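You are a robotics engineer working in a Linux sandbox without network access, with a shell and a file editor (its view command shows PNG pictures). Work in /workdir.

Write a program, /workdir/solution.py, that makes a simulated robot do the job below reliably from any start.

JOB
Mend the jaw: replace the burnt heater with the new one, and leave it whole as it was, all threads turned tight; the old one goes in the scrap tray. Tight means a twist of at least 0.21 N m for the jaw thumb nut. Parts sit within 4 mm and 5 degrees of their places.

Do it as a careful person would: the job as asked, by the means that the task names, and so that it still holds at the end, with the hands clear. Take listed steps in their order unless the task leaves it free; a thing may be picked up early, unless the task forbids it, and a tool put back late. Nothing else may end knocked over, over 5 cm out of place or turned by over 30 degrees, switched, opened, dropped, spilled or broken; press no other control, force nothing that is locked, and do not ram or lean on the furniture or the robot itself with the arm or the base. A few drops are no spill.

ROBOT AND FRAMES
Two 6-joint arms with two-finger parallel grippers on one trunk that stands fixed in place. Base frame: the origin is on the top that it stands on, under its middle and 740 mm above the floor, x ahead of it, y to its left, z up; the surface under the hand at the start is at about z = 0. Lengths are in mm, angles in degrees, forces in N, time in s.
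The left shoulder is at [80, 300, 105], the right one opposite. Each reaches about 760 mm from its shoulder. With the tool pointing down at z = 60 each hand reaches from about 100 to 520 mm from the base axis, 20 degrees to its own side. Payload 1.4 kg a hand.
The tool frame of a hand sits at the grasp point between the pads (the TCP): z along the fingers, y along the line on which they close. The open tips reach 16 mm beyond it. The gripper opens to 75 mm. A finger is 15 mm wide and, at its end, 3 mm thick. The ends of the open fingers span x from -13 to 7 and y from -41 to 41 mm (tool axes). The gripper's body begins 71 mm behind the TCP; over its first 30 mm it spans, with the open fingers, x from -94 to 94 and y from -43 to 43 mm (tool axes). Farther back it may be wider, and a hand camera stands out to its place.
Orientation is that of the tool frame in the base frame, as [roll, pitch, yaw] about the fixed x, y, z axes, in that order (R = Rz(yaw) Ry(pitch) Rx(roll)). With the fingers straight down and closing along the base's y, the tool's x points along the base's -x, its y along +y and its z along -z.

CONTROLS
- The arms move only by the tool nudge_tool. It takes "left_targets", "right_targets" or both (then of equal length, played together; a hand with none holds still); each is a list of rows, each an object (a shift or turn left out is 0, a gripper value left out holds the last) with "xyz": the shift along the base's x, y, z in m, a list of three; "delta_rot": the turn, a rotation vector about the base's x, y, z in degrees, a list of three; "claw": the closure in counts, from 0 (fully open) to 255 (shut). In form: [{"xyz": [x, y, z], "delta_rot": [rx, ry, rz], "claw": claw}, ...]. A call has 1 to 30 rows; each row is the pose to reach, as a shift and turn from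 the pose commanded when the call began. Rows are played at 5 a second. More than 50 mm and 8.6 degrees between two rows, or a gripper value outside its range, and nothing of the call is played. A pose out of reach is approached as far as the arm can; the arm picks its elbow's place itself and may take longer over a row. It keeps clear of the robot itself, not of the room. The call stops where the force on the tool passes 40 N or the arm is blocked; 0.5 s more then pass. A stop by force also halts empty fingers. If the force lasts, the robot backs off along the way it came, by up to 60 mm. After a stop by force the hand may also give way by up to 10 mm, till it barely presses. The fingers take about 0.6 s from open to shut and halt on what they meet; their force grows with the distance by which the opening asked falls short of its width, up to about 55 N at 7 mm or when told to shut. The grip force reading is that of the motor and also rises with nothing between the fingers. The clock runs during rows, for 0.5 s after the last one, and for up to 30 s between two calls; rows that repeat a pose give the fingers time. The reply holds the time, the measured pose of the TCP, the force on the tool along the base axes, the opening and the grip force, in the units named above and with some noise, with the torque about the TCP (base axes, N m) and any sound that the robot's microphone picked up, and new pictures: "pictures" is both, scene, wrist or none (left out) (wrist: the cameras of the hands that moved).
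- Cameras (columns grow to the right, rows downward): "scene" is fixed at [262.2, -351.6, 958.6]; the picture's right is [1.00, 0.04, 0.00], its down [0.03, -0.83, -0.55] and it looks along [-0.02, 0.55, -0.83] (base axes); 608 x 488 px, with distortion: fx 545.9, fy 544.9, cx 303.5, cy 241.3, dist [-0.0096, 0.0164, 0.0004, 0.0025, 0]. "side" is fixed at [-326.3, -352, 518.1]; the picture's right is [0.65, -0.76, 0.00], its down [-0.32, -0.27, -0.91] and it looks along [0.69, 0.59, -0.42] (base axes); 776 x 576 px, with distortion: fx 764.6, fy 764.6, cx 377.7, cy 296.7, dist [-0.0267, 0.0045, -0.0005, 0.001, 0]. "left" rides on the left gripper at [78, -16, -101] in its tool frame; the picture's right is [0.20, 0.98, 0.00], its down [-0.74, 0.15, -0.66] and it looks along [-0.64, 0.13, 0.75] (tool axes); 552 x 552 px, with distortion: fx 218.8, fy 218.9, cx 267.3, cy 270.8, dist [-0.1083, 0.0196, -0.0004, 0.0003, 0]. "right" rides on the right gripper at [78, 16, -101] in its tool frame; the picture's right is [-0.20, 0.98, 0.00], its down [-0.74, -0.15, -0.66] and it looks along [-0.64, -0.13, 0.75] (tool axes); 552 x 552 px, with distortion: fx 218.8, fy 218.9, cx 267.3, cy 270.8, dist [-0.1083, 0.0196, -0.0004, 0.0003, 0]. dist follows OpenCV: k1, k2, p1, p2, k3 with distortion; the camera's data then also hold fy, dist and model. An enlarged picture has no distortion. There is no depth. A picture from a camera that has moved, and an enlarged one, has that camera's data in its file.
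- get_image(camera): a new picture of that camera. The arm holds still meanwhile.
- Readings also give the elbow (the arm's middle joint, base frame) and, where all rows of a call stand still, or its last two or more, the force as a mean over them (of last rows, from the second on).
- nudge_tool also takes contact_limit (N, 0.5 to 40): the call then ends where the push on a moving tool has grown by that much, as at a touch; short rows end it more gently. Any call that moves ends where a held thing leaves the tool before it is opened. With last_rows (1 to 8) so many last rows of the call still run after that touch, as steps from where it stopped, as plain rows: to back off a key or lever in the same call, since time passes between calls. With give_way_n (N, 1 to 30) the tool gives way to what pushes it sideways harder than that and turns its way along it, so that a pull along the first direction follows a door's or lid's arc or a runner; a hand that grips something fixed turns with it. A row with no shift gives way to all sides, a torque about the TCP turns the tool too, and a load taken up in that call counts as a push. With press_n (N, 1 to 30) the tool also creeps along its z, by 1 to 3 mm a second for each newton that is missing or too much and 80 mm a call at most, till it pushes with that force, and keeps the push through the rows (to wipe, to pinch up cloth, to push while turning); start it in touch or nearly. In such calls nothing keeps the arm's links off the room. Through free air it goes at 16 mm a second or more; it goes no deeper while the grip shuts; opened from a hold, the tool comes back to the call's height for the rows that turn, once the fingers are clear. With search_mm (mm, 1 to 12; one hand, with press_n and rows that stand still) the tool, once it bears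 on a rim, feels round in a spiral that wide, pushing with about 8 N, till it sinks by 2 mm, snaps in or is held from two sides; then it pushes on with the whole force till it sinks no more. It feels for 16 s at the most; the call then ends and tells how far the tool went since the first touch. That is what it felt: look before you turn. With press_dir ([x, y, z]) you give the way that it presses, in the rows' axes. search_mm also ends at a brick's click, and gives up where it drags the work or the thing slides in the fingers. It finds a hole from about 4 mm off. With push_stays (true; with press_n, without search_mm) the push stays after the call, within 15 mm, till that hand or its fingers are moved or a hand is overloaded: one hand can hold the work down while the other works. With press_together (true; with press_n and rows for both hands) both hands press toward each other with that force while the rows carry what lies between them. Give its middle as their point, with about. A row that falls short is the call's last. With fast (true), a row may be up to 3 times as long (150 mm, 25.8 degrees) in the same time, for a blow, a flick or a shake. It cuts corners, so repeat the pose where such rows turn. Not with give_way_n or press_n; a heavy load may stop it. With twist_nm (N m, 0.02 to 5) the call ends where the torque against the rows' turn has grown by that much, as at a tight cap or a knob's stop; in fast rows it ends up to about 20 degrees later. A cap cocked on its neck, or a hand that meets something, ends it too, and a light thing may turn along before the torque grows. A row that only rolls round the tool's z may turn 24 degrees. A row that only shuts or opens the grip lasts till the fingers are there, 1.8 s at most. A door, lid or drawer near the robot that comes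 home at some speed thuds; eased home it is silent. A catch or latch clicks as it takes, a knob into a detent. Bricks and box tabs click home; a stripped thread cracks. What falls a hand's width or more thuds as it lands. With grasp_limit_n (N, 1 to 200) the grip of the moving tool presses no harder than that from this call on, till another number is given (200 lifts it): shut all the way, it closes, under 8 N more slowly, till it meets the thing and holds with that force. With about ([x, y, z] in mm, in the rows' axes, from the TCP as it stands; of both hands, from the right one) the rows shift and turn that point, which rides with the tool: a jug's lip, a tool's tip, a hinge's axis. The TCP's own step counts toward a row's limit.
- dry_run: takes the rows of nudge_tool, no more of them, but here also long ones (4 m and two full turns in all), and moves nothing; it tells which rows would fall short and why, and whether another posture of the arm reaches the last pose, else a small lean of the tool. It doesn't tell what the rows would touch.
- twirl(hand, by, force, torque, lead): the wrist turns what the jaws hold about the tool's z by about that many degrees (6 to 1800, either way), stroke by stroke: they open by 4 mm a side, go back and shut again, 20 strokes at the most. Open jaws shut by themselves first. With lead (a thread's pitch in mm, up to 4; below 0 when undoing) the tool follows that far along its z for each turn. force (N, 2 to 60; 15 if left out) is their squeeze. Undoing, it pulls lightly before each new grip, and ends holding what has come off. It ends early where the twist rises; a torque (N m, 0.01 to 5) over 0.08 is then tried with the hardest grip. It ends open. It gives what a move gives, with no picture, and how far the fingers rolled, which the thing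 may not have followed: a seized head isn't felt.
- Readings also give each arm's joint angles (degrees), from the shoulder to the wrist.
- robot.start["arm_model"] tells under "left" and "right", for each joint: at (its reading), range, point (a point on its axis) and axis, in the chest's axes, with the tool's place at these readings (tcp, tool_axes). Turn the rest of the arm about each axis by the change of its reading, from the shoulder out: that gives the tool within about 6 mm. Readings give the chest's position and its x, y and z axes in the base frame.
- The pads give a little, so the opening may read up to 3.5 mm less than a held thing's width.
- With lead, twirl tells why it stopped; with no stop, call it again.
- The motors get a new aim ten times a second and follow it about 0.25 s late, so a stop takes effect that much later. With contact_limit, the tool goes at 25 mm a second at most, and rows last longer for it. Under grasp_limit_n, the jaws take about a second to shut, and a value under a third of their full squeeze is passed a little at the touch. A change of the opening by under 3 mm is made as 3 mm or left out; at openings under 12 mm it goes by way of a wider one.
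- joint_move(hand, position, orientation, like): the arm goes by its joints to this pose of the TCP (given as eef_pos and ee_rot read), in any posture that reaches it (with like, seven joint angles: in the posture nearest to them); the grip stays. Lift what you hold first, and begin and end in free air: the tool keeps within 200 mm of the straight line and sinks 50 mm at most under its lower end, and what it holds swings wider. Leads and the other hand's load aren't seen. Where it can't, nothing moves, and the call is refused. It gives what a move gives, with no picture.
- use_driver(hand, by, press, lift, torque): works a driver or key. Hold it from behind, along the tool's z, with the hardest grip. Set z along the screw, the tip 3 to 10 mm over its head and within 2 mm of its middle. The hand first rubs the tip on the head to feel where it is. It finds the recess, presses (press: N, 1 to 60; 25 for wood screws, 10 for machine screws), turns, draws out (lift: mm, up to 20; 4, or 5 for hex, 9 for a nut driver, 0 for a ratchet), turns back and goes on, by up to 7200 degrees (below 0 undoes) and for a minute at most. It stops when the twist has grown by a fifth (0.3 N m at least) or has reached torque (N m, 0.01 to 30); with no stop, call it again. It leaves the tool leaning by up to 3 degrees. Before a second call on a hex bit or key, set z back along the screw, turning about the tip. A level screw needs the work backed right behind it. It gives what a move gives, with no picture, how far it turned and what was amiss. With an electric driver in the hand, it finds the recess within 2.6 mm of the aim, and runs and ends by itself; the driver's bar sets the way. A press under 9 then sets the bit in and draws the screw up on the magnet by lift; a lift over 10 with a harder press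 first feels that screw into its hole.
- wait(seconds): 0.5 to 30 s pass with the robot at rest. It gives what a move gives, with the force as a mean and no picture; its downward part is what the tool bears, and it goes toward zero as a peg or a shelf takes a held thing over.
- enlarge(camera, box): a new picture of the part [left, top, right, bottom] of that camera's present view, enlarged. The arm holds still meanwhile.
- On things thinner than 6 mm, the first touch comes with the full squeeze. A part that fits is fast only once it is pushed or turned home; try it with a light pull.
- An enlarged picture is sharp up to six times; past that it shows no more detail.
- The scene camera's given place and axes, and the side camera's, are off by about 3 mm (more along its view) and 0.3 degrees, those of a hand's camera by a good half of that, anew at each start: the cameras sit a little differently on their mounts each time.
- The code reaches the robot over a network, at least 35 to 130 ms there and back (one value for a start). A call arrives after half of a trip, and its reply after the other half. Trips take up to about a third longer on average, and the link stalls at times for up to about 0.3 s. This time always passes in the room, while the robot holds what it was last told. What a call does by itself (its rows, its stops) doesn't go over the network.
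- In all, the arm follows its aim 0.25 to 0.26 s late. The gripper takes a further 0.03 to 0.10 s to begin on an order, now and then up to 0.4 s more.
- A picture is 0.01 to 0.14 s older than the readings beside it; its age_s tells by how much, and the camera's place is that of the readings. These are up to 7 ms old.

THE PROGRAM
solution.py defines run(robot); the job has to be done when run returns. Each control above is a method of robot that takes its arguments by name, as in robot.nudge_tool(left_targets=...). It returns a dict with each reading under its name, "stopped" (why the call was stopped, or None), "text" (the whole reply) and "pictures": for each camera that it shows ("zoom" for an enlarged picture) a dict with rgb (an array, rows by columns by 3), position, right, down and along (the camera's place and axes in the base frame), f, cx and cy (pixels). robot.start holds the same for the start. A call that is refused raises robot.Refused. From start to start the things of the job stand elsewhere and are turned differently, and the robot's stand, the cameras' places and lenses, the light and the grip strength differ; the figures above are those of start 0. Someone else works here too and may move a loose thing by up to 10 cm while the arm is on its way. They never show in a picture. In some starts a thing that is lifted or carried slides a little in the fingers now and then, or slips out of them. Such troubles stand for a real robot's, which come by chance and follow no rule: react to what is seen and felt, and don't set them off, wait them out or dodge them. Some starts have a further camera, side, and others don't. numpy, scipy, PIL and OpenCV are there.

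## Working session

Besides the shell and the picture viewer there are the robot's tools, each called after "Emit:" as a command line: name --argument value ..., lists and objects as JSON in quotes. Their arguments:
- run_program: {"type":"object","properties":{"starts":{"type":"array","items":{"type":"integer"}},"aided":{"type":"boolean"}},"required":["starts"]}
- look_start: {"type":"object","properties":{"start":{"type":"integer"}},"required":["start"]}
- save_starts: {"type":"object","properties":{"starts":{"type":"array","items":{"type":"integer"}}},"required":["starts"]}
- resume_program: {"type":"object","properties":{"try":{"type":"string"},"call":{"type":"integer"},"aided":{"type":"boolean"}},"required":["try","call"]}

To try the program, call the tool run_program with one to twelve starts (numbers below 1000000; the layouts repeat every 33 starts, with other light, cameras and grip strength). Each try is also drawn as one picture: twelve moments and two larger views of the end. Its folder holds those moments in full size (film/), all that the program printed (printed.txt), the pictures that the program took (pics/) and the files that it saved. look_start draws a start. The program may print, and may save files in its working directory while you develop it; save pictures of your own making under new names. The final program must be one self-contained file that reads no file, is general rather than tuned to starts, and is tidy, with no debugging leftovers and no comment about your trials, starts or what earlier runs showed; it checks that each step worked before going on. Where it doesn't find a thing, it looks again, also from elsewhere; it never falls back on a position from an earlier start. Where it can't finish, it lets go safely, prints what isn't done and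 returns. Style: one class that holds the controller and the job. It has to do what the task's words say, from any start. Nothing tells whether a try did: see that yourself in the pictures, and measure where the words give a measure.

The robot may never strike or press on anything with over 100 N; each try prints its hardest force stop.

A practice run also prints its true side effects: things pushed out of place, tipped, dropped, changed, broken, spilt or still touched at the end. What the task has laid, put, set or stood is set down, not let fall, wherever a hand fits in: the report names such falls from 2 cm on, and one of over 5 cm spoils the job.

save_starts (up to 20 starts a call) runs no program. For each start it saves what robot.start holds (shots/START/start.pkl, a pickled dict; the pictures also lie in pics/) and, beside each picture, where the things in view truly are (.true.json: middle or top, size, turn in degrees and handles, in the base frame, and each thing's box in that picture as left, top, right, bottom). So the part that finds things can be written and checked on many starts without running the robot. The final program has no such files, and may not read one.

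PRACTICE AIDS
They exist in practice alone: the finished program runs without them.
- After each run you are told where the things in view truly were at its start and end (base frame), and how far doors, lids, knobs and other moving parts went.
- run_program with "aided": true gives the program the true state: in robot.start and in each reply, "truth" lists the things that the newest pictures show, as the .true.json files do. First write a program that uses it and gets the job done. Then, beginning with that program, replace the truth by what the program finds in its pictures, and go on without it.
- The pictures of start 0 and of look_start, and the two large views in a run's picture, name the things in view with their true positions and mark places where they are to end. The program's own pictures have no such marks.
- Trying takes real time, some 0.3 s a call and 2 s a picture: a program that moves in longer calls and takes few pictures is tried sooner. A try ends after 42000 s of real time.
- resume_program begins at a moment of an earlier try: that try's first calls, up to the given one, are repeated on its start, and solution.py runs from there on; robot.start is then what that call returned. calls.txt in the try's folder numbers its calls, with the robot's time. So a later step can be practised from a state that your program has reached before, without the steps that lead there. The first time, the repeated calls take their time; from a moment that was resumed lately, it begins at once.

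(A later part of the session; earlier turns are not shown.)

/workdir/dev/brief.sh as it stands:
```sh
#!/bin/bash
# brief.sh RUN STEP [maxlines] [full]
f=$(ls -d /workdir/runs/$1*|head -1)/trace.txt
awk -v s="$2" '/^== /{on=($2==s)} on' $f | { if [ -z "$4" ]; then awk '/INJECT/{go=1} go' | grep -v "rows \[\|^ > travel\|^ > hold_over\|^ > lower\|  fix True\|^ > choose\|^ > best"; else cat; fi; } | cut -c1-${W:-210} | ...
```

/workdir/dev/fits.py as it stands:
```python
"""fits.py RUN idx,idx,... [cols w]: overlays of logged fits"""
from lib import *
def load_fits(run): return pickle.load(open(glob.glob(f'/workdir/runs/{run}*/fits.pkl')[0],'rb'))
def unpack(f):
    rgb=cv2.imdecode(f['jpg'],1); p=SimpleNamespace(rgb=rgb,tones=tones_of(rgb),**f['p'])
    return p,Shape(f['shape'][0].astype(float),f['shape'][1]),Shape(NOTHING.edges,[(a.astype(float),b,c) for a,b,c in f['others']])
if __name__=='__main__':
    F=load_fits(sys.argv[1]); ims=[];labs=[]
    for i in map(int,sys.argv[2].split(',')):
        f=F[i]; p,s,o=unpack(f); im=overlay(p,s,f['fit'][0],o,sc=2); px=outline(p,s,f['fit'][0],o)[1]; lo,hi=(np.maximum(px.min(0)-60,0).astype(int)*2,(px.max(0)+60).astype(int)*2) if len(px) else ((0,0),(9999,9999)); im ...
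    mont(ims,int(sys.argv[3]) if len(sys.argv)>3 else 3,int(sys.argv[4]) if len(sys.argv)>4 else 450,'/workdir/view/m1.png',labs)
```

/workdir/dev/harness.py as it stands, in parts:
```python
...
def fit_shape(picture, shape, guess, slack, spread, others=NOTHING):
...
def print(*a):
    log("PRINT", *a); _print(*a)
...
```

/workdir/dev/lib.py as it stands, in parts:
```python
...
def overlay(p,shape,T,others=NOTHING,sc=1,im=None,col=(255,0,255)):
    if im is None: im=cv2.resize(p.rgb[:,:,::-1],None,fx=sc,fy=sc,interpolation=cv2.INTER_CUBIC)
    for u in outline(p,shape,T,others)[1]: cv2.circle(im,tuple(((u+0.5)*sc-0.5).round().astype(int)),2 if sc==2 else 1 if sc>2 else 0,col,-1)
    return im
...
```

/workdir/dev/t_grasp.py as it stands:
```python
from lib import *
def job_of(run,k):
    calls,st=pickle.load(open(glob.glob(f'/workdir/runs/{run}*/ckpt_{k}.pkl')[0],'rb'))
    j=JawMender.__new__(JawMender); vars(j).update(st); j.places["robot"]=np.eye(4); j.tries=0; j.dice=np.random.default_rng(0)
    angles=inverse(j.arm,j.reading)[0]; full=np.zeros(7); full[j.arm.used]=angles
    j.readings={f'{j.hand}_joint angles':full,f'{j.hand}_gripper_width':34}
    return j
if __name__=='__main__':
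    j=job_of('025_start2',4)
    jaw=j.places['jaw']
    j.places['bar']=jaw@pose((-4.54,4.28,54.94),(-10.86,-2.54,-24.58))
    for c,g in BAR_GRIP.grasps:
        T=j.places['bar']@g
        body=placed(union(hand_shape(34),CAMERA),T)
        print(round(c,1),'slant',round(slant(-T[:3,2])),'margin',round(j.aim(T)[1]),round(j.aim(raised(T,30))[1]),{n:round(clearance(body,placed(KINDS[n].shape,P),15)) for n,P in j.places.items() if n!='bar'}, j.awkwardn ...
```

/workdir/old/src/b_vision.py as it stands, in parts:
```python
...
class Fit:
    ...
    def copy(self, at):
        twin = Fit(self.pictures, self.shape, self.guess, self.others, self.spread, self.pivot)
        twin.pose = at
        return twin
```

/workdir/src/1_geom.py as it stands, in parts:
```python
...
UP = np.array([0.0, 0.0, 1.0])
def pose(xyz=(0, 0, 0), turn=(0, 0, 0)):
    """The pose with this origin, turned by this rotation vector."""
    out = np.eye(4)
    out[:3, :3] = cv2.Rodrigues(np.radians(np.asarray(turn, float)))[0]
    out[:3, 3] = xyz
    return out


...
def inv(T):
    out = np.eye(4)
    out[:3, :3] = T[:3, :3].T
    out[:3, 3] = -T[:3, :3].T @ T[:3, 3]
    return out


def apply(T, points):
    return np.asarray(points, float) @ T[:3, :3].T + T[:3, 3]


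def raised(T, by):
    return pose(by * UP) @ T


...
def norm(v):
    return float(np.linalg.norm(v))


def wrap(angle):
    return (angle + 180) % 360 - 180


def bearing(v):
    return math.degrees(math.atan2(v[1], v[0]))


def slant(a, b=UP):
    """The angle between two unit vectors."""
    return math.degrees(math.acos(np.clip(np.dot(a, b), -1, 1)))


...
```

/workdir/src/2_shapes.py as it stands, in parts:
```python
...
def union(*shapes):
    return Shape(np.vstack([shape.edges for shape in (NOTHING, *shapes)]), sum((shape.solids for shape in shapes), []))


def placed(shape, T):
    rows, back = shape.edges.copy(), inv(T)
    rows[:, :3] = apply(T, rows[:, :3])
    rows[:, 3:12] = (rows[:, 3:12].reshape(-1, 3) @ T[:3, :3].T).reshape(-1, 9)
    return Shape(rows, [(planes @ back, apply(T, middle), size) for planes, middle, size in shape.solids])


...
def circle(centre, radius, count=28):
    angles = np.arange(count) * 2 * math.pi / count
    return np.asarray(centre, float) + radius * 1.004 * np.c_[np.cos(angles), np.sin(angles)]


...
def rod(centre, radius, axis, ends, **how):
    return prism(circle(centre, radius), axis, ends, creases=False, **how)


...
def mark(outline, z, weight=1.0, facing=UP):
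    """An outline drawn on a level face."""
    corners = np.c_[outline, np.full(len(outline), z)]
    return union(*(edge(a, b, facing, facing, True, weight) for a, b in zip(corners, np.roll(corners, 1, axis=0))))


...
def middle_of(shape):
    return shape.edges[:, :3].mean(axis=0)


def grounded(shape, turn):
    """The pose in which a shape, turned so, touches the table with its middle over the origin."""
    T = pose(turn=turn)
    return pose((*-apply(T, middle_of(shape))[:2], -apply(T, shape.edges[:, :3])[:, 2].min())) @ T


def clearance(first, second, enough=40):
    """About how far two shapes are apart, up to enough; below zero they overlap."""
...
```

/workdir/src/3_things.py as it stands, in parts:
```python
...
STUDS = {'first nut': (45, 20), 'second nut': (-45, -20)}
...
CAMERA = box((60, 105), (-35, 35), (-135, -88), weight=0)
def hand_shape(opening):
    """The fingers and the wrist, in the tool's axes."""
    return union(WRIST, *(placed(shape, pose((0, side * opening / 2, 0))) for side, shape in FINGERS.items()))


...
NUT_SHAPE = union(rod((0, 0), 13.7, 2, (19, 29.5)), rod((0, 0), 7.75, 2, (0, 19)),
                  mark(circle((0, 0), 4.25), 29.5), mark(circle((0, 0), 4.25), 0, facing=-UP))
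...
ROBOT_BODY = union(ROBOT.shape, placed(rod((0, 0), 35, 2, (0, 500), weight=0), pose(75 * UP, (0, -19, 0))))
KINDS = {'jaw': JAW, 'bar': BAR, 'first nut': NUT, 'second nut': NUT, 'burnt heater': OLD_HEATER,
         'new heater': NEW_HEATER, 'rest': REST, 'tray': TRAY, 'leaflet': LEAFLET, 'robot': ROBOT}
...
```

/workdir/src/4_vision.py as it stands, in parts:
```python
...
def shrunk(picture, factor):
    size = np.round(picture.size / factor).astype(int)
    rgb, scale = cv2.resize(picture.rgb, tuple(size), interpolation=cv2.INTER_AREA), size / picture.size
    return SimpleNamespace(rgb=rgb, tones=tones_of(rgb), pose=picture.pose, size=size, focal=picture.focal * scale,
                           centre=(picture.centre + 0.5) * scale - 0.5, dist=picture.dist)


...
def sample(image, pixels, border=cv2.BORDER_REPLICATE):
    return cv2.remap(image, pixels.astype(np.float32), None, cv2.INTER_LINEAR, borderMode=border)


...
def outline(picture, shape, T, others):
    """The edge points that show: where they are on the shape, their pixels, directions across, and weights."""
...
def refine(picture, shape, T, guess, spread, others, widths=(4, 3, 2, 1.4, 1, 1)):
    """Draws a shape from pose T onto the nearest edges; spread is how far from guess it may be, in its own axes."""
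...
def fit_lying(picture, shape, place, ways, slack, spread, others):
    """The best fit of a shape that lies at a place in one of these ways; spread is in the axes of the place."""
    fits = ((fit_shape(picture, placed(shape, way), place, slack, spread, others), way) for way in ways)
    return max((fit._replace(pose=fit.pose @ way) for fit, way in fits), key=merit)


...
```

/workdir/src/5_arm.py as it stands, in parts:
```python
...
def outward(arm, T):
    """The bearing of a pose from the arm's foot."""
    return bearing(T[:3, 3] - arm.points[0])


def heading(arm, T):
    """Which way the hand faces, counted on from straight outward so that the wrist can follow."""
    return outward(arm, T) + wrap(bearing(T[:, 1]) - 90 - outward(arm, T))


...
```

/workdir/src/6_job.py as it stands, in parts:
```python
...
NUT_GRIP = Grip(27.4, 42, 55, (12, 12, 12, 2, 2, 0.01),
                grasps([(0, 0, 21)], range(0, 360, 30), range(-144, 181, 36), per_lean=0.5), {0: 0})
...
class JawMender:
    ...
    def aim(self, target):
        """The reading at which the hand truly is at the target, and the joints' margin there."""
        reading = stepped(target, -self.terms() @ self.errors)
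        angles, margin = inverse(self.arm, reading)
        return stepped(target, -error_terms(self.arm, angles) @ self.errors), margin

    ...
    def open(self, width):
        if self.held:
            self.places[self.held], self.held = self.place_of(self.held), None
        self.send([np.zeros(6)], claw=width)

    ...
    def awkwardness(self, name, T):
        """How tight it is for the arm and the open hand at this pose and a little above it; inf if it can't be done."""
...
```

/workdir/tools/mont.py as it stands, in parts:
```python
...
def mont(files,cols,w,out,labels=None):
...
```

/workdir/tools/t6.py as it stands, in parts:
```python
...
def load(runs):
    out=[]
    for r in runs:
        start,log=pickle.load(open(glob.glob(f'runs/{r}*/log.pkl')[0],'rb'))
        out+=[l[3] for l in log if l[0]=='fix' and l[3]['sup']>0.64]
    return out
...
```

```bash
cd /workdir/dev && cat > t_n4.py <<'E'
from fits import *
K=pickle.load(open('nut_plate3.pkl','rb'))
def ways(t,step): return [pose(turn=yaw*UP)@grounded(NUT_SHAPE,(0,t,0)) for yaw in range(0,360,step)]
ims=[];labs=[]
for i,f in K.items():
    p,s,o=unpack(f); g=f['guess']
    for lab,W,sp in (('72 loose',ways(72.6,24),(22,22,4,12,12,12)),('83 loose',ways(83,24),(22,22,3,8,8,12)),('95 tight',ways(95,24),(22,22,2,2,2,12)),('95 mid',ways(95,30),(22,22,2,5,5,12))):
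        t=time.time(); fit=fit_lying(p,NUT_SHAPE,g,W,22,sp,o)
        print(i,lab,round(fit.support,2),round(fit.length),apply(fit.pose,middle_of(NUT_SHAPE)).round(),round(slant(fit.pose[:3,2])),round(bearing(fit.pose[:3,2])),f'{time.time()-t:.1f}s')
E
python3 t_n4.py
```

```text
165 72 loose 0.34 179 [ 414. -242.   16.] 80 76 2.2s
165 83 loose 0.45 230 [ 421. -238.   16.] 90 -14 2.3s
165 95 tight 0.41 232 [ 420. -238.   17.] 93 -14 2.2s
165 95 mid 0.44 229 [ 421. -238.   16.] 91 -14 1.8s
182 72 loose 0.45 224 [ 421. -238.   16.] 90 -14 2.0s
182 83 loose 0.45 224 [ 420. -238.   16.] 90 -14 1.9s
182 95 tight 0.42 228 [ 419. -238.   19.] 94 -13 2.0s
182 95 mid 0.42 227 [ 419. -238.   19.] 94 -13 1.6s
318 72 loose 0.47 116 [ 421. -238.   13.] 90 -10 2.0s
318 83 loose 0.66 115 [ 420. -238.   13.] 95 -12 2.3s
318 95 tight 0.66 115 [ 421. -238.   15.] 95 -12 2.3s
318 95 mid 0.65 114 [ 421. -238.   15.] 96 -12 1.9s
454 72 loose 0.59 131 [ 415. -227.   12.] 95 -13 2.0s
454 83 loose 0.59 131 [ 415. -228.   13.] 95 -13 2.2s
454 95 tight 0.59 131 [ 416. -230.   15.] 95 -13 2.1s
454 95 mid 0.6 131 [ 416. -230.   15.] 95 -13 1.8s
591 72 loose 0.46 189 [ 423. -240.   19.] 77 -22 2.2s
591 83 loose 0.48 167 [ 423. -239.   15.] 81 -19 2.3s
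591 95 tight 0.46 214 [ 421. -238.   15.] 93 -14 2.1s
591 95 mid 0.48 221 [ 420. -238.   16.] 98 -12 1.8s
1000 72 loose 0.47 154 [ 426. -239.   13.] 75 -7 2.0s
1000 83 loose 0.43 187 [ 424. -237.   16.] 78 -6 2.2s
1000 95 tight 0.43 204 [ 422. -238.   12.] 94 -11 2.2s
1000 95 mid 0.44 217 [ 422. -238.   14.] 98 -10 1.9s
```

```bash
cd /workdir/dev && cat > t_n5.py <<'E'
from fits import *
K=pickle.load(open('nut_plate3.pkl','rb'))
def ways(t,step): return [pose(turn=yaw*UP)@grounded(NUT_SHAPE,(0,t,0)) for yaw in range(0,360,step)]
ims=[];labs=[]
for i,f in K.items():
    p,s,o=unpack(f); g=f['guess']
    fit=fit_lying(p,NUT_SHAPE,g,ways(95,30),22,(22,22,2,5,5,12),o)
    im=overlay(p,NUT_SHAPE,fit.pose,o,sc=3); px=outline(p,NUT_SHAPE,fit.pose,o)[1]; lo,hi=np.maximum(px.min(0)-30,0).astype(int)*3,(px.max(0)+30).astype(int)*3
    ims.append(im[lo[1]:hi[1],lo[0]:hi[0]]); labs.append(f'{i} {fit.support:.2f}')
mont(ims,3,480,'/workdir/view/m1.png',labs)
E
python3 t_n5.py
```

```text
(no output)
```

View /workdir/view/m1.png

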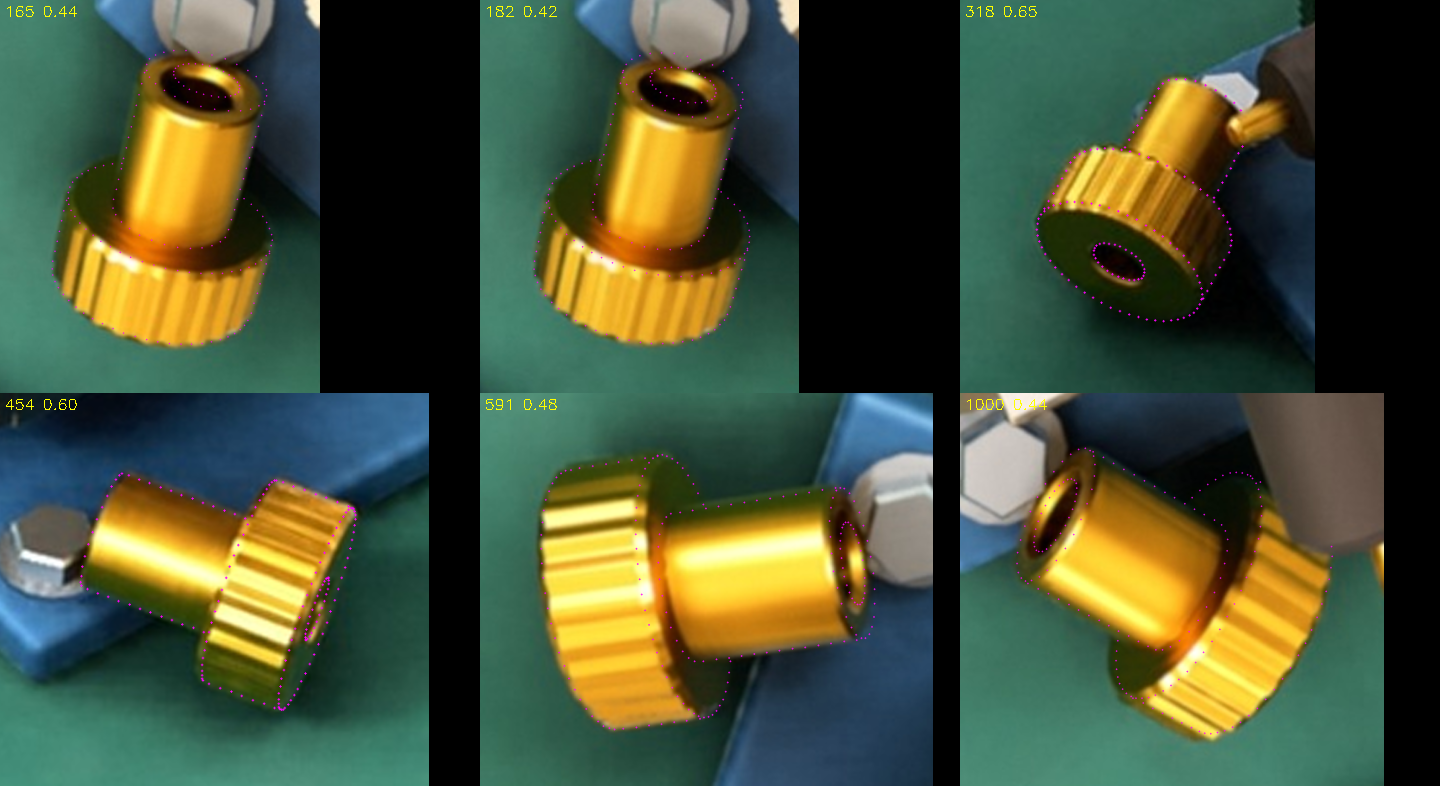

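```bash
cd /workdir/dev && ls -la ../runs/02[78]_*/fits.pkl | awk '{print $5/1e6,$9}' | tr '\n' ';'; cat > t_n6.py <<'E'
from fits import *
import random
random.seed(0)
out=[]
for path in sorted(glob.glob('/workdir/runs/02[78]_*/fits.pkl')+glob.glob('/workdir/runs/031_*/fits.pkl')):
    if os.path.getsize(path)>1.2e9: continue
    try: F=pickle.load(open(path,'rb'))
    except Exception: continue
    by={}
    for i,f in enumerate(F):
        if f['tag'] in STUDS and f['slack']<=15 and f['fit'][1]>0.36 and len(f['shape'][0])==len(NUT_SHAPE.edges):
            # recover the way in which the shape was placed
            A=NUT_SHAPE.edges[:,:3]; B=f['shape'][0][:,:3].astype(float)
            R=Rotation.align_vectors(B-B.mean(0),A-A.mean(0))[0]
            way=pose(B.mean(0)-R.apply(A.mean(0)),R.as_rotvec(degrees=True))
            T=f['fit'][0]@way; s=slant(T[:3,2]); z=apply(T,middle_of(NUT_SHAPE))[2]
            key=('up' if s<20 else 'down' if s>160 else 'side')+('_hi' if z>30 else '_lo')
            by.setdefault(key,[]).append(dict(f,T=T,key=key,run=path.split('/')[3],i=i))
    for k,v in by.items(): out+=random.sample(v,min(len(v),2 if k.startswith('up') else 5))
    del F
import collections; print(collections.Counter(f['key'] for f in out))
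pickle.dump(out,open('nut_set.pkl','wb'))
for k in sorted({f['key'] for f in out}): print(k,np.quantile([f['fit'][1] for f in out if f['key']==k],[0,.1,.5,.9]))
E
python3 t_n6.py
```

```text
248.041 ../runs/027_start27/fits.pkl;58.1729 ../runs/027_start28/fits.pkl;48.7166 ../runs/027_start29/fits.pkl;79.5139 ../runs/027_start30/fits.pkl;57.9082 ../runs/027_start31/fits.pkl;82.1482 ../runs/027_start32/fits.pkl;200.178 ../runs/027_start33/fits.pkl;55.4353 ../runs/027_start35/fits.pkl;1485.55 ../runs/027_start36/fits.pkl;67.4687 ../runs/027_start37/fits.pkl;61.4672 ../runs/027_start38/fits.pkl;46.5734 ../runs/027_start39/fits.pkl;109.674 ../runs/028_start0/fits.pkl;353.072 ../runs/028_start27/fits.pkl;1154.78 ../runs/028_start3/fits.pkl;268.599 ../runs/028_start33/fits.pkl;250.75 ../runs/028_start36/fits.pkl;1565.54 ../runs/028_start39/fits.pkl;57.6411 ../runs/028_start6/fits.pkl;424.429 ../runs/028_start7/fits.pkl;Counter({'up_hi': 44, 'up_lo': 40, 'side_lo': 39, 'down_lo': 32, 'side_hi': 17})
down_lo [0.47 0.55 0.59 0.64]
side_hi [0.44 0.48 0.58 0.61]
side_lo [0.48 0.5  0.57 0.68]
up_hi [0.54 0.57 0.63 0.68]
up_lo [0.56 0.58 0.6  0.71]
```

```bash
cd /workdir/dev && cat > t_n7.py <<'E'
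from fits import *
S=pickle.load(open('nut_set.pkl','rb'))
K=pickle.load(open('nut_plate3.pkl','rb'))
def ways(t,step): return [pose(turn=yaw*UP)@grounded(NUT_SHAPE,(0,t,0)) for yaw in range(0,360,step)]
items=[]
for f in S[::2]:
    p,s,o=unpack(f); items.append((f['key'],p,o,f['T']))
for i,f in K.items():
    p,s,o=unpack(f); items.append(('plate',p,o,fit_lying(p,NUT_SHAPE,f['guess'],ways(95,30),22,(22,22,2,5,5,12),o).pose))
def nut(q):
    z0,rs,z1,rh,z2,h1,h0=q
    return union(rod((0,0),rh,2,(z1,z2)),rod((0,0),rs,2,(z0,z1)),mark(circle((0,0),h1),z2),mark(circle((0,0),h0),z0,facing=-UP))
def score(q,show=False):
    sh=nut(q); r={}
    for key,p,o,T in items:
        r.setdefault(key,[]).append(refine(p,sh,T,T,(2,2,2,2,2,1),o,(2,1.4,1,1)).support)
    if show: print({k:(round(np.min(v),2),round(np.mean(v),2)) for k,v in r.items()})
    return np.mean([np.mean(v) for v in r.values()])
q=np.array([0,7.75,19,13.7,29.5,4.25,4.25]); best=score(q,True); print(best)
for step in (0.5,0.25,0.12):
    for k in range(7):
        for sg in (1,-1):
            moved=False
            while True:
                t=q.copy(); t[k]+=sg*step; v=score(t)
                if v>best+1e-4: q,best,moved=t,v,True
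                else: break
            if moved: break
    print(step,q,best,flush=True); score(q,True)
E
timeout 560 python3 t_n7.py
```

```text
{'up_hi': (np.float64(0.52), np.float64(0.61)), 'up_lo': (np.float64(0.54), np.float64(0.61)), 'down_lo': (np.float64(0.45), np.float64(0.57)), 'side_hi': (np.float64(0.44), np.float64(0.54)), 'side_lo': (np.float64(0.45), np.float64(0.55)), 'plate': (np.float64(0.43), np.float64(0.51))}
0.5646858065794099
0.5 [ 0.5   7.75 19.   13.7  29.5   4.25  4.25] 0.5751558976259664
{'up_hi': (np.float64(0.52), np.float64(0.61)), 'up_lo': (np.float64(0.54), np.float64(0.61)), 'down_lo': (np.float64(0.47), np.float64(0.59)), 'side_hi': (np.float64(0.46), np.float64(0.56)), 'side_lo': (np.float64(0.47), np.float64(0.57)), 'plate': (np.float64(0.44), np.float64(0.51))}
0.25 [ 0.5   7.75 19.   13.7  29.25  4.25  4.5 ] 0.5768170410783136
{'up_hi': (np.float64(0.53), np.float64(0.62)), 'up_lo': (np.float64(0.55), np.float64(0.61)), 'down_lo': (np.float64(0.47), np.float64(0.59)), 'side_hi': (np.float64(0.44), np.float64(0.55)), 'side_lo': (np.float64(0.47), np.float64(0.58)), 'plate': (np.float64(0.43), np.float64(0.5))}
0.12 [ 0.5   7.87 19.   13.82 29.37  4.37  4.38] 0.5840196145898832
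{'up_hi': (np.float64(0.53), np.float64(0.63)), 'up_lo': (np.float64(0.55), np.float64(0.62)), 'down_lo': (np.float64(0.49), np.float64(0.59)), 'side_hi': (np.float64(0.44), np.float64(0.57)), 'side_lo': (np.float64(0.47), np.float64(0.58)), 'plate': (np.float64(0.44), np.float64(0.51))}
```

```bash
cd /workdir/dev && cat > t_n8.py <<'E'
from fits import *
S=pickle.load(open('nut_set.pkl','rb'))
K=pickle.load(open('nut_plate3.pkl','rb'))
def ways(t,step): return [pose(turn=yaw*UP)@grounded(NUT_SHAPE,(0,t,0)) for yaw in range(0,360,step)]
items=[]
for f in S[::3]:
    p,s,o=unpack(f); items.append((f['key'],p,o,f['T']))
for i,f in K.items():
    p,s,o=unpack(f); items.append(('plate',p,o,fit_lying(p,NUT_SHAPE,f['guess'],ways(95,30),22,(22,22,2,5,5,12),o).pose))
def nut(q):
    z0,rs,z1,rh,z2,h1,h0=q
    return union(rod((0,0),rh,2,(z1,z2)),rod((0,0),rs,2,(z0,z1)),mark(circle((0,0),h1),z2),mark(circle((0,0),h0),z0,facing=-UP))
sh=nut([0.5,7.85,19,13.8,29.4,4.35,4.4]); c=middle_of(sh)
rng=np.random.default_rng(0)
for fac in (1,1.3,1.6,2):
    tr={};fa=[];fb=[]; sc=[]
    for key,p,o,T in items:
        q=shrunk(p,fac) if fac>1 else p
        sc.append(q.focal[0]/norm(T[:3,3]-q.pose[:3,3]))
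        tr.setdefault(key,[]).append(fit_shape(q,sh,T,5,(5,5,2,2,2,5),o).support)
        for turn in ((70,0,0),(0,110,0),(180,0,0)):
            m=apply(T,c); U=pose(m,turn)@pose(-m)@T
            fit=fit_shape(q,sh,U,8,(8,8,2,2,2,5),o)
            if fit.length>40: fa.append(fit.support)
        a=rng.uniform(0,6.3); U=pose((38*np.cos(a),38*np.sin(a),0))@T
        fit=fit_shape(q,sh,U,8,(8,8,2,2,2,5),o)
        if fit.length>40: fb.append(fit.support)
    print(fac,'px/mm',np.quantile(sc,[.1,.5,.9]),{k:(round(float(np.min(v)),2),round(float(np.mean(v)),2)) for k,v in tr.items()},'wrong way',np.quantile(fa,[.5,.9,.97,1]),'empty',np.quantile(fb,[.5,.9,1]),flush=True)
E
timeout 560 python3 t_n8.py
```

```text
1 px/mm [3.88 4.05 4.51] {'up_hi': (0.52, 0.64), 'up_lo': (0.55, 0.62), 'side_hi': (0.44, 0.6), 'side_lo': (0.47, 0.56), 'down_lo': (0.46, 0.6), 'plate': (0.44, 0.53)} wrong way [0.22 0.27 0.3  0.56] empty [0.1  0.19 0.52]
1.3 px/mm [2.99 3.11 3.47] {'up_hi': (0.59, 0.69), 'up_lo': (0.61, 0.67), 'side_hi': (0.45, 0.62), 'side_lo': (0.52, 0.62), 'down_lo': (0.52, 0.64), 'plate': (0.5, 0.55)} wrong way [0.24 0.3  0.33 0.5 ] empty [0.08 0.17 0.32]
1.6 px/mm [2.43 2.53 2.82] {'up_hi': (0.63, 0.73), 'up_lo': (0.64, 0.71), 'side_hi': (0.5, 0.65), 'side_lo': (0.59, 0.67), 'down_lo': (0.56, 0.67), 'plate': (0.52, 0.58)} wrong way [0.26 0.34 0.38 0.51] empty [0.11 0.2  0.31]
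2 px/mm [1.94 2.02 2.25] {'up_hi': (0.68, 0.77), 'up_lo': (0.66, 0.75), 'side_hi': (0.55, 0.69), 'side_lo': (0.58, 0.7), 'down_lo': (0.61, 0.7), 'plate': (0.56, 0.61)} wrong way [0.3  0.36 0.41 0.5 ] empty [0.13 0.25 0.44]
```

```bash
cd /workdir/dev && cat > t_g3.py <<'E'
from t_grasp import *
j=job_of('031_start6',1); jaw=j.places['jaw']
print(jaw[:3,3],j.hand,j.arm.points[0])
def why(name):
    rows=[]
    for c,g in NUT_GRIP.grasps:
        T=j.places[name]@g
        if slant(-T[:3,2])>=43: continue
        body=placed(union(hand_shape(42),CAMERA),T)
        rows.append((round(c,1),'slant',round(slant(-T[:3,2])),'yaw',round(wrap(heading(j.arm,T)-outward(j.arm,T))),'y',round(T[2,1],2),'margin',round(j.aim(T)[1]),round(j.aim(raised(T,30))[1]),{n:round(v) for n,P in j.places.items() if n!=name and (v:=clearance(body,placed(KINDS[n].shape,P),15))<15},'low',round(body.edges[:,2].min()),'rob',round(clearance(body,ROBOT_BODY,40)),round(j.awkwardness(name,T),1)))
    for r in rows: print(*r)
for tilt in (72.6,93):
    j.places['first nut']=jaw@pose((72,-56,0),(0,0,-90))@grounded(NUT_SHAPE,(0,tilt,0))
    print(tilt,apply(inv(jaw)@j.places['first nut'],[(0,0,0),(0,0,29)])); why('first nut')
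E
python3 t_g3.py
```

```text
[291.91 134.05   0.  ] left [ 60.  299.8  64.2]
72.6 [[ 72.   -41.05   7.36]
 [ 72.   -68.72  16.03]]
18.0 slant 37 yaw -173 y 0.0 margin -52 -52 {'robot': -34, 'jaw': 9} low 7 rob -34 inf
36.0 slant 1 yaw -173 y 0.0 margin -59 -59 {'jaw': 9} low 9 rob 40 inf
54.0 slant 35 yaw -174 y 0.0 margin -63 -63 {'jaw': -2, 'bar': -7, 'burnt heater': 8} low 7 rob 40 inf
36.5 slant 29 yaw -165 y 0.48 margin -76 -76 {'jaw': 9, 'bar': 1, 'second nut': 10} low -1 rob 40 inf
36.5 slant 29 yaw -2 y 0.48 margin 30 23 {'jaw': -3, 'bar': -6, 'burnt heater': 7} low -1 rob 40 inf
54.5 slant 35 yaw 6 y 0.0 margin 2 -3 {'jaw': -16, 'bar': -16, 'burnt heater': -9} low 7 rob 40 inf
36.5 slant 1 yaw 7 y 0.0 margin 33 26 {'jaw': -5, 'bar': -6, 'burnt heater': 6} low 10 rob 40 inf
18.5 slant 37 yaw 7 y 0.0 margin 21 27 {'robot': -5, 'jaw': 9} low 6 rob -5 inf
36.5 slant 29 yaw 15 y -0.48 margin 32 25 {'jaw': -8, 'bar': -16, 'burnt heater': -2, 'second nut': -1} low -1 rob 40 inf
36.5 slant 29 yaw 178 y -0.48 margin -81 -81 {'jaw': 10} low -1 rob 40 inf
93 [[ 72.   -40.35  15.24]
 [ 72.   -69.31  13.72]]
36.0 slant 21 yaw -173 y 0.0 margin -55 -55 {'robot': -1, 'jaw': 8} low 8 rob -1 inf
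54.0 slant 15 yaw -173 y 0.0 margin -61 -61 {'jaw': 9, 'bar': 11} low 9 rob 40 inf
36.5 slant 36 yaw -176 y 0.5 margin -83 -83 {'robot': 0, 'jaw': 7} low -3 rob 0 inf
54.5 slant 33 yaw -176 y 0.5 margin -93 -93 {'jaw': 4, 'bar': -7, 'second nut': 6} low -2 rob 40 inf
54.5 slant 33 yaw 9 y 0.5 margin 14 8 {'jaw': -5, 'bar': -7, 'burnt heater': -2} low -2 rob 40 inf
36.5 slant 36 yaw 10 y 0.5 margin 39 36 {'jaw': 5, 'bar': 7} low -3 rob 23 20.8
54.5 slant 15 yaw 7 y 0.0 margin 20 13 {'jaw': -7, 'bar': -6, 'burnt heater': -8} low 9 rob 40 inf
36.5 slant 21 yaw 7 y 0.0 margin 34 40 {'robot': 15, 'jaw': 8, 'bar': 5} low 8 rob 15 13.3
54.5 slant 33 yaw 4 y -0.5 margin 15 9 {'jaw': -11, 'bar': -16, 'burnt heater': -10, 'second nut': 6} low -2 rob 40 inf
36.5 slant 36 yaw 4 y -0.5 margin 35 40 {'robot': 15, 'jaw': 0, 'bar': -6, 'burnt heater': 15, 'second nut': -4} low -3 rob 15 inf
36.5 slant 36 yaw -170 y -0.5 margin -30 -30 {'jaw': 7} low -3 rob 17 inf
54.5 slant 33 yaw -171 y -0.5 margin -31 -31 {'jaw': 6, 'bar': 11} low -2 rob 40 inf
```

```bash
cd /workdir && grep -n "stopped" runs/031_start27/trace.txt | grep -v "force on the tool chan\|torque against\|twist" | cut -c1-420 | head; echo; grep -n "stopped" runs/031_start39/trace.txt | grep -v "force on the tool chan\|torque against\|twist" | cut -c1-420 | head; echo; W=260 dev/brief.sh 031_start27 1 22 full
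```

```text
214:    30 rows [ -27.86 -123.22  -62.35   -2.75    0.33  -33.82]   -> #198 t228.0 J[ 54.3   13.31 102.85] z[-13.02  17.91] yaw -206.8 F[-4.0, -1.4, 12.8] Tz 0.02 w28.1 g51.0 stops so far: 1, the hardest at 47 N stopped in row 21 (right hand): the force on the tool passed its limit at 47 N (the readings are from after the stop); the commanded pose is now the measured one
215:PRINT the arm was stopped on its way
223:    30 rows [ -27.38 -118.23  -52.3   -23.14    7.12  -15.44]   -> #199 t238.1 J[66.16  1.7  93.07] z[-14.77  19.88] yaw -214.1 F[-1.2, -2.5, -1.5] Tz -0.01 w0.0 g38.9 stops so far: 2, the hardest at 48 N stopped in row 21 (right hand): the force on the tool passed its limit at 48 N (the readings are from after the stop); the commanded pose is now the measured one

1003:    30 rows [ -36.67 -135.24   42.09    2.92    0.23    6.5 ]   -> #777 t1124.9 J[-165.44 -109.45   44.44] z[-0.54 -0.96] yaw -173.5 F[1.4, 1.1, 1.6] Tz -0.02 w0.0 g42.9 stopped in row 11 (left hand): the held thing left the tool; the commanded pose is now the measured one
1041:    30 rows [ -39.48 -126.82   69.94    8.41   -1.44   66.78]   -> #797 t1160.5 J[-58.68 -36.63 112.4 ] z[-0.47  0.7 ] yaw -219.5 F[-0.5, 0.4, -0.7] Tz -0.02 w0.0 g43.3 stopped in row 30 (left hand): the held thing left the tool; the commanded pose is now the measured one
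1689:    2 rows [ -1.76  -1.34 -12.17  -1.55   0.26   0.62]   -> #1379 t2369.0 J[ -99.02 -243.52   38.25] z[-14.33 -33.47] yaw 67.8 F[-1.9, -3.3, 12.7] Tz -0.23 w41.6 g0.0 stops so far: 1, the hardest at 60 N stopped in row 2 (left hand): the force on the tool passed its limit at 60 N (the readings are from after the stop); the commanded pose is now the measured one

== 1 persist take_off first nut
 > unscrew first nut
 > straddle first nut -105.0
    1 rows [0. 0. 0. 0. 0. 0.] claw 42  -> #77 t73.0 J[120.57 -92.25 157.87] z[3.68 4.49] yaw 23.9 F[0.1, 0.0, 0.1] Tz 0.03 w42.1 g0.1
 > travel
    way z [158 158 158 158 158 158 158 124]
    15 rows [ 27.56 126.88 -34.98  -1.84   6.49 -60.24]   -> #78 t76.8 J[ 44.38  18.77 125.73] z[-0.32  0.41] yaw -36.5 F[0.3, -0.7, 0.7] Tz 0.04 w42.1 g0.1
    1 rows [ 1.29  0.37 -1.72 -0.52  0.07  0.14]   -> #79 t77.6 J[ 44.91  21.09 122.98] z[-0.28 -0.02] yaw -36.3 F[-0.9, -0.9, -0.6] Tz 0.03 w42.1 g0.0
  fix True [fit 75 sup 0.64 len 926 d [-0.5  -0.04 -0.73 -0.39  0.15  0.25]] change [ 0.33 -1.14  0.75  0.35 -0.12 -0.23]
    1 rows [ -1.19   0.21 -11.75  -0.56  -0.09   0.09]   -> #82 t80.2 J[ 44.43  19.88 110.62] z[ 0.09 -0.25] yaw -36.3 F[1.7, 0.7, 1.1] Tz 0.01 w42.1 g0.1
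    1 rows [ 0.5  -0.29  1.35  0.25 -0.12 -0.11]   -> #83 t81.0 J[ 45.56  20.84 113.1 ] z[0.21 0.03] yaw -36.4 F[-1.8, -1.3, -0.9] Tz -0.03 w42.1 g0.0
    1 rows [-0.99 -0.19 -1.05  0.12  0.17 -0.01]   -> #84 t81.9 J[ 44.65  19.1  110.85] z[ 0.   -0.18] yaw -36.6 F[2.0, 1.0, 1.3] Tz -0.01 w42.1 g0.0
    2 rows [  0.67   0.35 -18.85   0.15  -0.13   0.19]   -> #85 t82.9 J[45.04 19.71 93.27] z[0.11 0.11] yaw -36.6 F[1.7, -0.3, 0.9] Tz -0.01 w42.1 g0.1
  fix True [fit 76 sup 0.64 len 925 d [ 0.51 -0.4   0.37 -0.04  0.05 -0.01]] change [-0.55  0.24 -0.71  0.02 -0.04  0.02]
  measure first nut True [fit 77 sup 0.63 len 186 d [-0.01 -0.33 -0.03 -0.   -0.1  -1.33]] like 1.00 shows 0.97 J [45.22 19.76 63.97  0.07 -0.07 -1.33] 
    1 rows [0. 0. 0. 0. 0. 0.] claw 0 {'grasp_limit_n': 200} -> #90 t87.1 J[44.89 19.79 92.57] z[0.2  0.09] yaw -36.6 F[-2.0, -0.1, -1.2] Tz -0.02 w26.9 g50.7
    10 rows [ -4.59  -5.53  -0.49  12.78   1.03 209.61]   -> #91 t89.8 J[45.46 19.98 93.28] z[ 0.3  -0.37] yaw -187.6 F[-0.8, -0.2, 1.5] Tz -0.03 w26.9 g50.9
 > straddle first nut -105.0
    1 rows [0. 0. 0. 0. 0. 0.] claw 42  -> #92 t90.8 J[45.58 19.85 92.97] z[ 0.38 -0.19] yaw -187.0 F[1.5, 0.7, 0.4] Tz -0.02 w41.7 g0.1
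  fix True [fit 78 sup 0.71 len 680 d [ 0.01 -0.29 -0.03 -0.08  0.08 -0.  ]] change [-0.23  0.08  0.11  0.06 -0.07  0.01]
    10 rows [   4.47    5.83    1.32  -12.64   -2.83 -208.99]   -> #95 t95.2 J[44.83 21.19 92.18] z[ 0.3  -0.79] yaw -35.4 F[1.2, 0.6, 0.3] Tz -0.02 w41.7 g0.1
    1 rows [-0.69 -0.93  0.41  0.73 -0.35 -1.04]   -> #96 t96.0 J[45.26 18.61 92.97] z[ 0.25 -0.11] yaw -36.7 F[2.4, 1.1, 0.2] Tz 0.02 w41.7 g0.1
```

```bash
cd /workdir && sed -n 198,232p runs/031_start27/trace.txt | cut -c1-300; echo; sed -n 1680,1691p runs/031_start39/trace.txt | cut -c1-250
```

```text
    10 rows [   4.75    5.49    1.27  -13.37   -1.09 -209.12]   -> #185 t207.6 J[44.19 20.52 97.94] z[-0.33  0.4 ] yaw -36.2 F[2.2, 1.2, -0.7] Tz 0.0 w42.1 g0.1
  fix True [fit 101 sup 0.63 len 922 d [0.2  0.08 0.2  0.06 0.01 0.12]] change [ 0.1  -0.01  0.24  0.04  0.03 -0.13]
  measure first nut True [fit 102 sup 0.60 len 182 d [-0.35 -1.2   0.41  0.32 -0.28 -0.63]] like 1.00 shows 0.98 J [ 45.35  19.61  70.85  -0.31  -0.34 172.6 ] 
    1 rows [0. 0. 0. 0. 0. 0.] claw 0 {'grasp_limit_n': 55} -> #190 t211.8 J[44.71 20.15 98.18] z[-0.3   0.34] yaw -36.4 F[-1.1, 0.7, -0.1] Tz 0.04 w26.9 g51.2
    10 rows [ -4.76  -5.54  -0.5   13.66  -0.71 209.55]   -> #191 t214.5 J[45.37 20.34 98.47] z[-0.88  0.26] yaw -187.1 F[2.1, 0.5, 1.1] Tz 0.01 w26.9 g51.0
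    6 rows [0.01 0.01 9.   0.   0.   0.  ]  {'contact_limit': 9} -> #192 t216.3 J[ 45.2   21.17 106.74] z[-0.72  0.42] yaw -186.7 F[-1.3, -0.5, -0.5] Tz -0.01 w26.9 g51.0
  measure first nut True [fit 103 sup 0.58 len 165 d [-0.5   1.1  -0.41  0.39 -0.02 -0.  ]] like 1.00 shows 0.95 J [ 43.19  21.86  79.01   2.22  -1.03 173.3 ] in hand [-1.62 -0.23 27.89]
 > park first nut
 > best_of
 < goal J[120. -90.  16.] yaw 138 slant 0
 > set_down 20
 > travel
INJECT first nut 0 of 30
    way z [111 111 111 109 102 102 102 102  92  65  57  48  48  48  48]
    30 rows [ -27.26 -127.12  -58.15   -2.76   -0.02  -34.93]   -> #197 t222.9 J[ 48.46  18.84 111.1 ] z[-0.59  0.73] yaw -187.8 F[0.8, 0.9, 0.4] Tz 0.03 w26.9 g50.7
    way z [111 111 111 102 102 102 102 101  86  63  56  48  48  48  48]
    30 rows [ -27.86 -123.22  -62.35   -2.75    0.33  -33.82]   -> #198 t228.0 J[ 54.3   13.31 102.85] z[-13.02  17.91] yaw -206.8 F[-4.0, -1.4, 12.8] Tz 0.02 w28.1 g51.0 stops so far: 1, the hardest at 47 N stopped in row 21 (right hand): the force on the tool passed its limit at 47 N (the readings
PRINT the arm was stopped on its way
 > recover first nut
 > park first nut
 > best_of
 < goal J[120. -90.  16.] yaw 138 slant 0
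 > set_down 20
 > travel
    way z [111 111 109 104 104 102 102  99  73  48  48  48  48  48]
    30 rows [ -27.38 -118.23  -52.3   -23.14    7.12  -15.44]   -> #199 t238.1 J[66.16  1.7  93.07] z[-14.77  19.88] yaw -214.1 F[-1.2, -2.5, -1.5] Tz -0.01 w0.0 g38.9 stops so far: 2, the hardest at 48 N stopped in row 21 (right hand): the force on the tool passed its limit at 48 N (the readings ar
PRINT the first nut slipped from the fingers
 > recover first nut
    1 rows [0. 0. 0. 0. 0. 0.] claw 42  -> #200 t239.1 J[64.31  1.57 93.93] z[-15.21  19.75] yaw -214.1 F[0.5, -0.4, 0.2] Tz 0.01 w42.1 g0.0 stops so far: 2, the hardest at 48 N
    5 rows [-3.6  -0.68 24.71 -0.    0.01  0.  ]   -> #201 t240.7 J[ 61.56  -0.74 116.77] z[-15.21  19.76] yaw -214.1 F[-0.3, -0.2, -1.4] Tz -0.01 w42.1 g0.0 stops so far: 2, the hardest at 48 N
 > seek first nut
 > find first nut 320
 > travel
    way z [159 159 159 159 159 159 159 159 159 159 159]
    21 rows [-14.72  -8.26  45.33 -16.15  17.51 -81.41]   -> #202 t245.7 J[ 56.52 -18.84 161.55] z[3.17 8.06] yaw 64.3 F[-2.0, -0.1, -1.1] Tz -0.02 w42.1 g0.1 stops so far: 2, the hardest at 48 N

 > travel
    way z [160 160 160 160 160 160 160 160 160 160 160  57]
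    26 rows [-71.92  44.97 -91.67  14.99  40.39 -75.73]   -> #1370 t2359.4 J[ -99.99 -236.93   58.78] z[-12.69 -31.61] yaw 68.1 F[0.1, 0.1, 0.9] Tz 0.0 w41.7 g0.0
    1 rows [ 0.28 -1.75 -1.59 -0.32 -0.04  0.84]   -> #1371 t2360.5 J[ -98.39 -235.85   56.21] z[-12.06 -31.65] yaw 68.8 F[-0.8, 1.1, -0.3] Tz 0.03 w41.7 g0.0
  measure second nut True [fit 6875 sup 0.72 len 175 d [-3.13  1.24 -3.08  1.58 -0.02 -0.89]] like 1.00 shows 1.00 J [ -99.45 -243.52   27.63  160.39  -78.19   -0.58] 
    3 rows [ -1.63   1.54 -24.29   1.45  -0.29  -0.94]   -> #1374 t2363.8 J[ -97.68 -238.97   35.42] z[-13.5  -32.36] yaw 68.2 F[-0.5, -4.0, 12.6] Tz -0.28 w41.5 g0.0
    1 rows [-0.05 -0.06 -3.72 -0.23  0.05 -0.13]   -> #1375 t2364.8 J[ -98.08 -240.51   35.57] z[-13.93 -33.2 ] yaw 68.0 F[-0.3, -7.4, 20.7] Tz -0.6 w41.3 g0.1
    1 rows [ 0.25 -1.36 -4.12 -1.35 -0.38  0.1 ]   -> #1376 t2365.8 J[ -97.98 -240.84   34.12] z[-13.91 -32.61] yaw 68.0 F[-0.6, -10.2, 23.2] Tz -0.62 w41.3 g0.0
  measure second nut True [fit 6876 sup 0.79 len 200 d [-2.96  0.46 -3.67 -0.76  0.2   0.47]] like 1.00 shows 1.00 J [ -97.68 -245.94   23.95  161.29  -77.83    0.11] 
    2 rows [ -1.76  -1.34 -12.17  -1.55   0.26   0.62]   -> #1379 t2369.0 J[ -99.02 -243.52   38.25] z[-14.33 -33.47] yaw 67.8 F[-1.9, -3.3, 12.7] Tz -0.23 w41.6 g0.0 stops so far: 1, the hardest at 60 N stopped in row 2 (left hand): the force on the
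PRINT the hand met something
 > recover second nut
```

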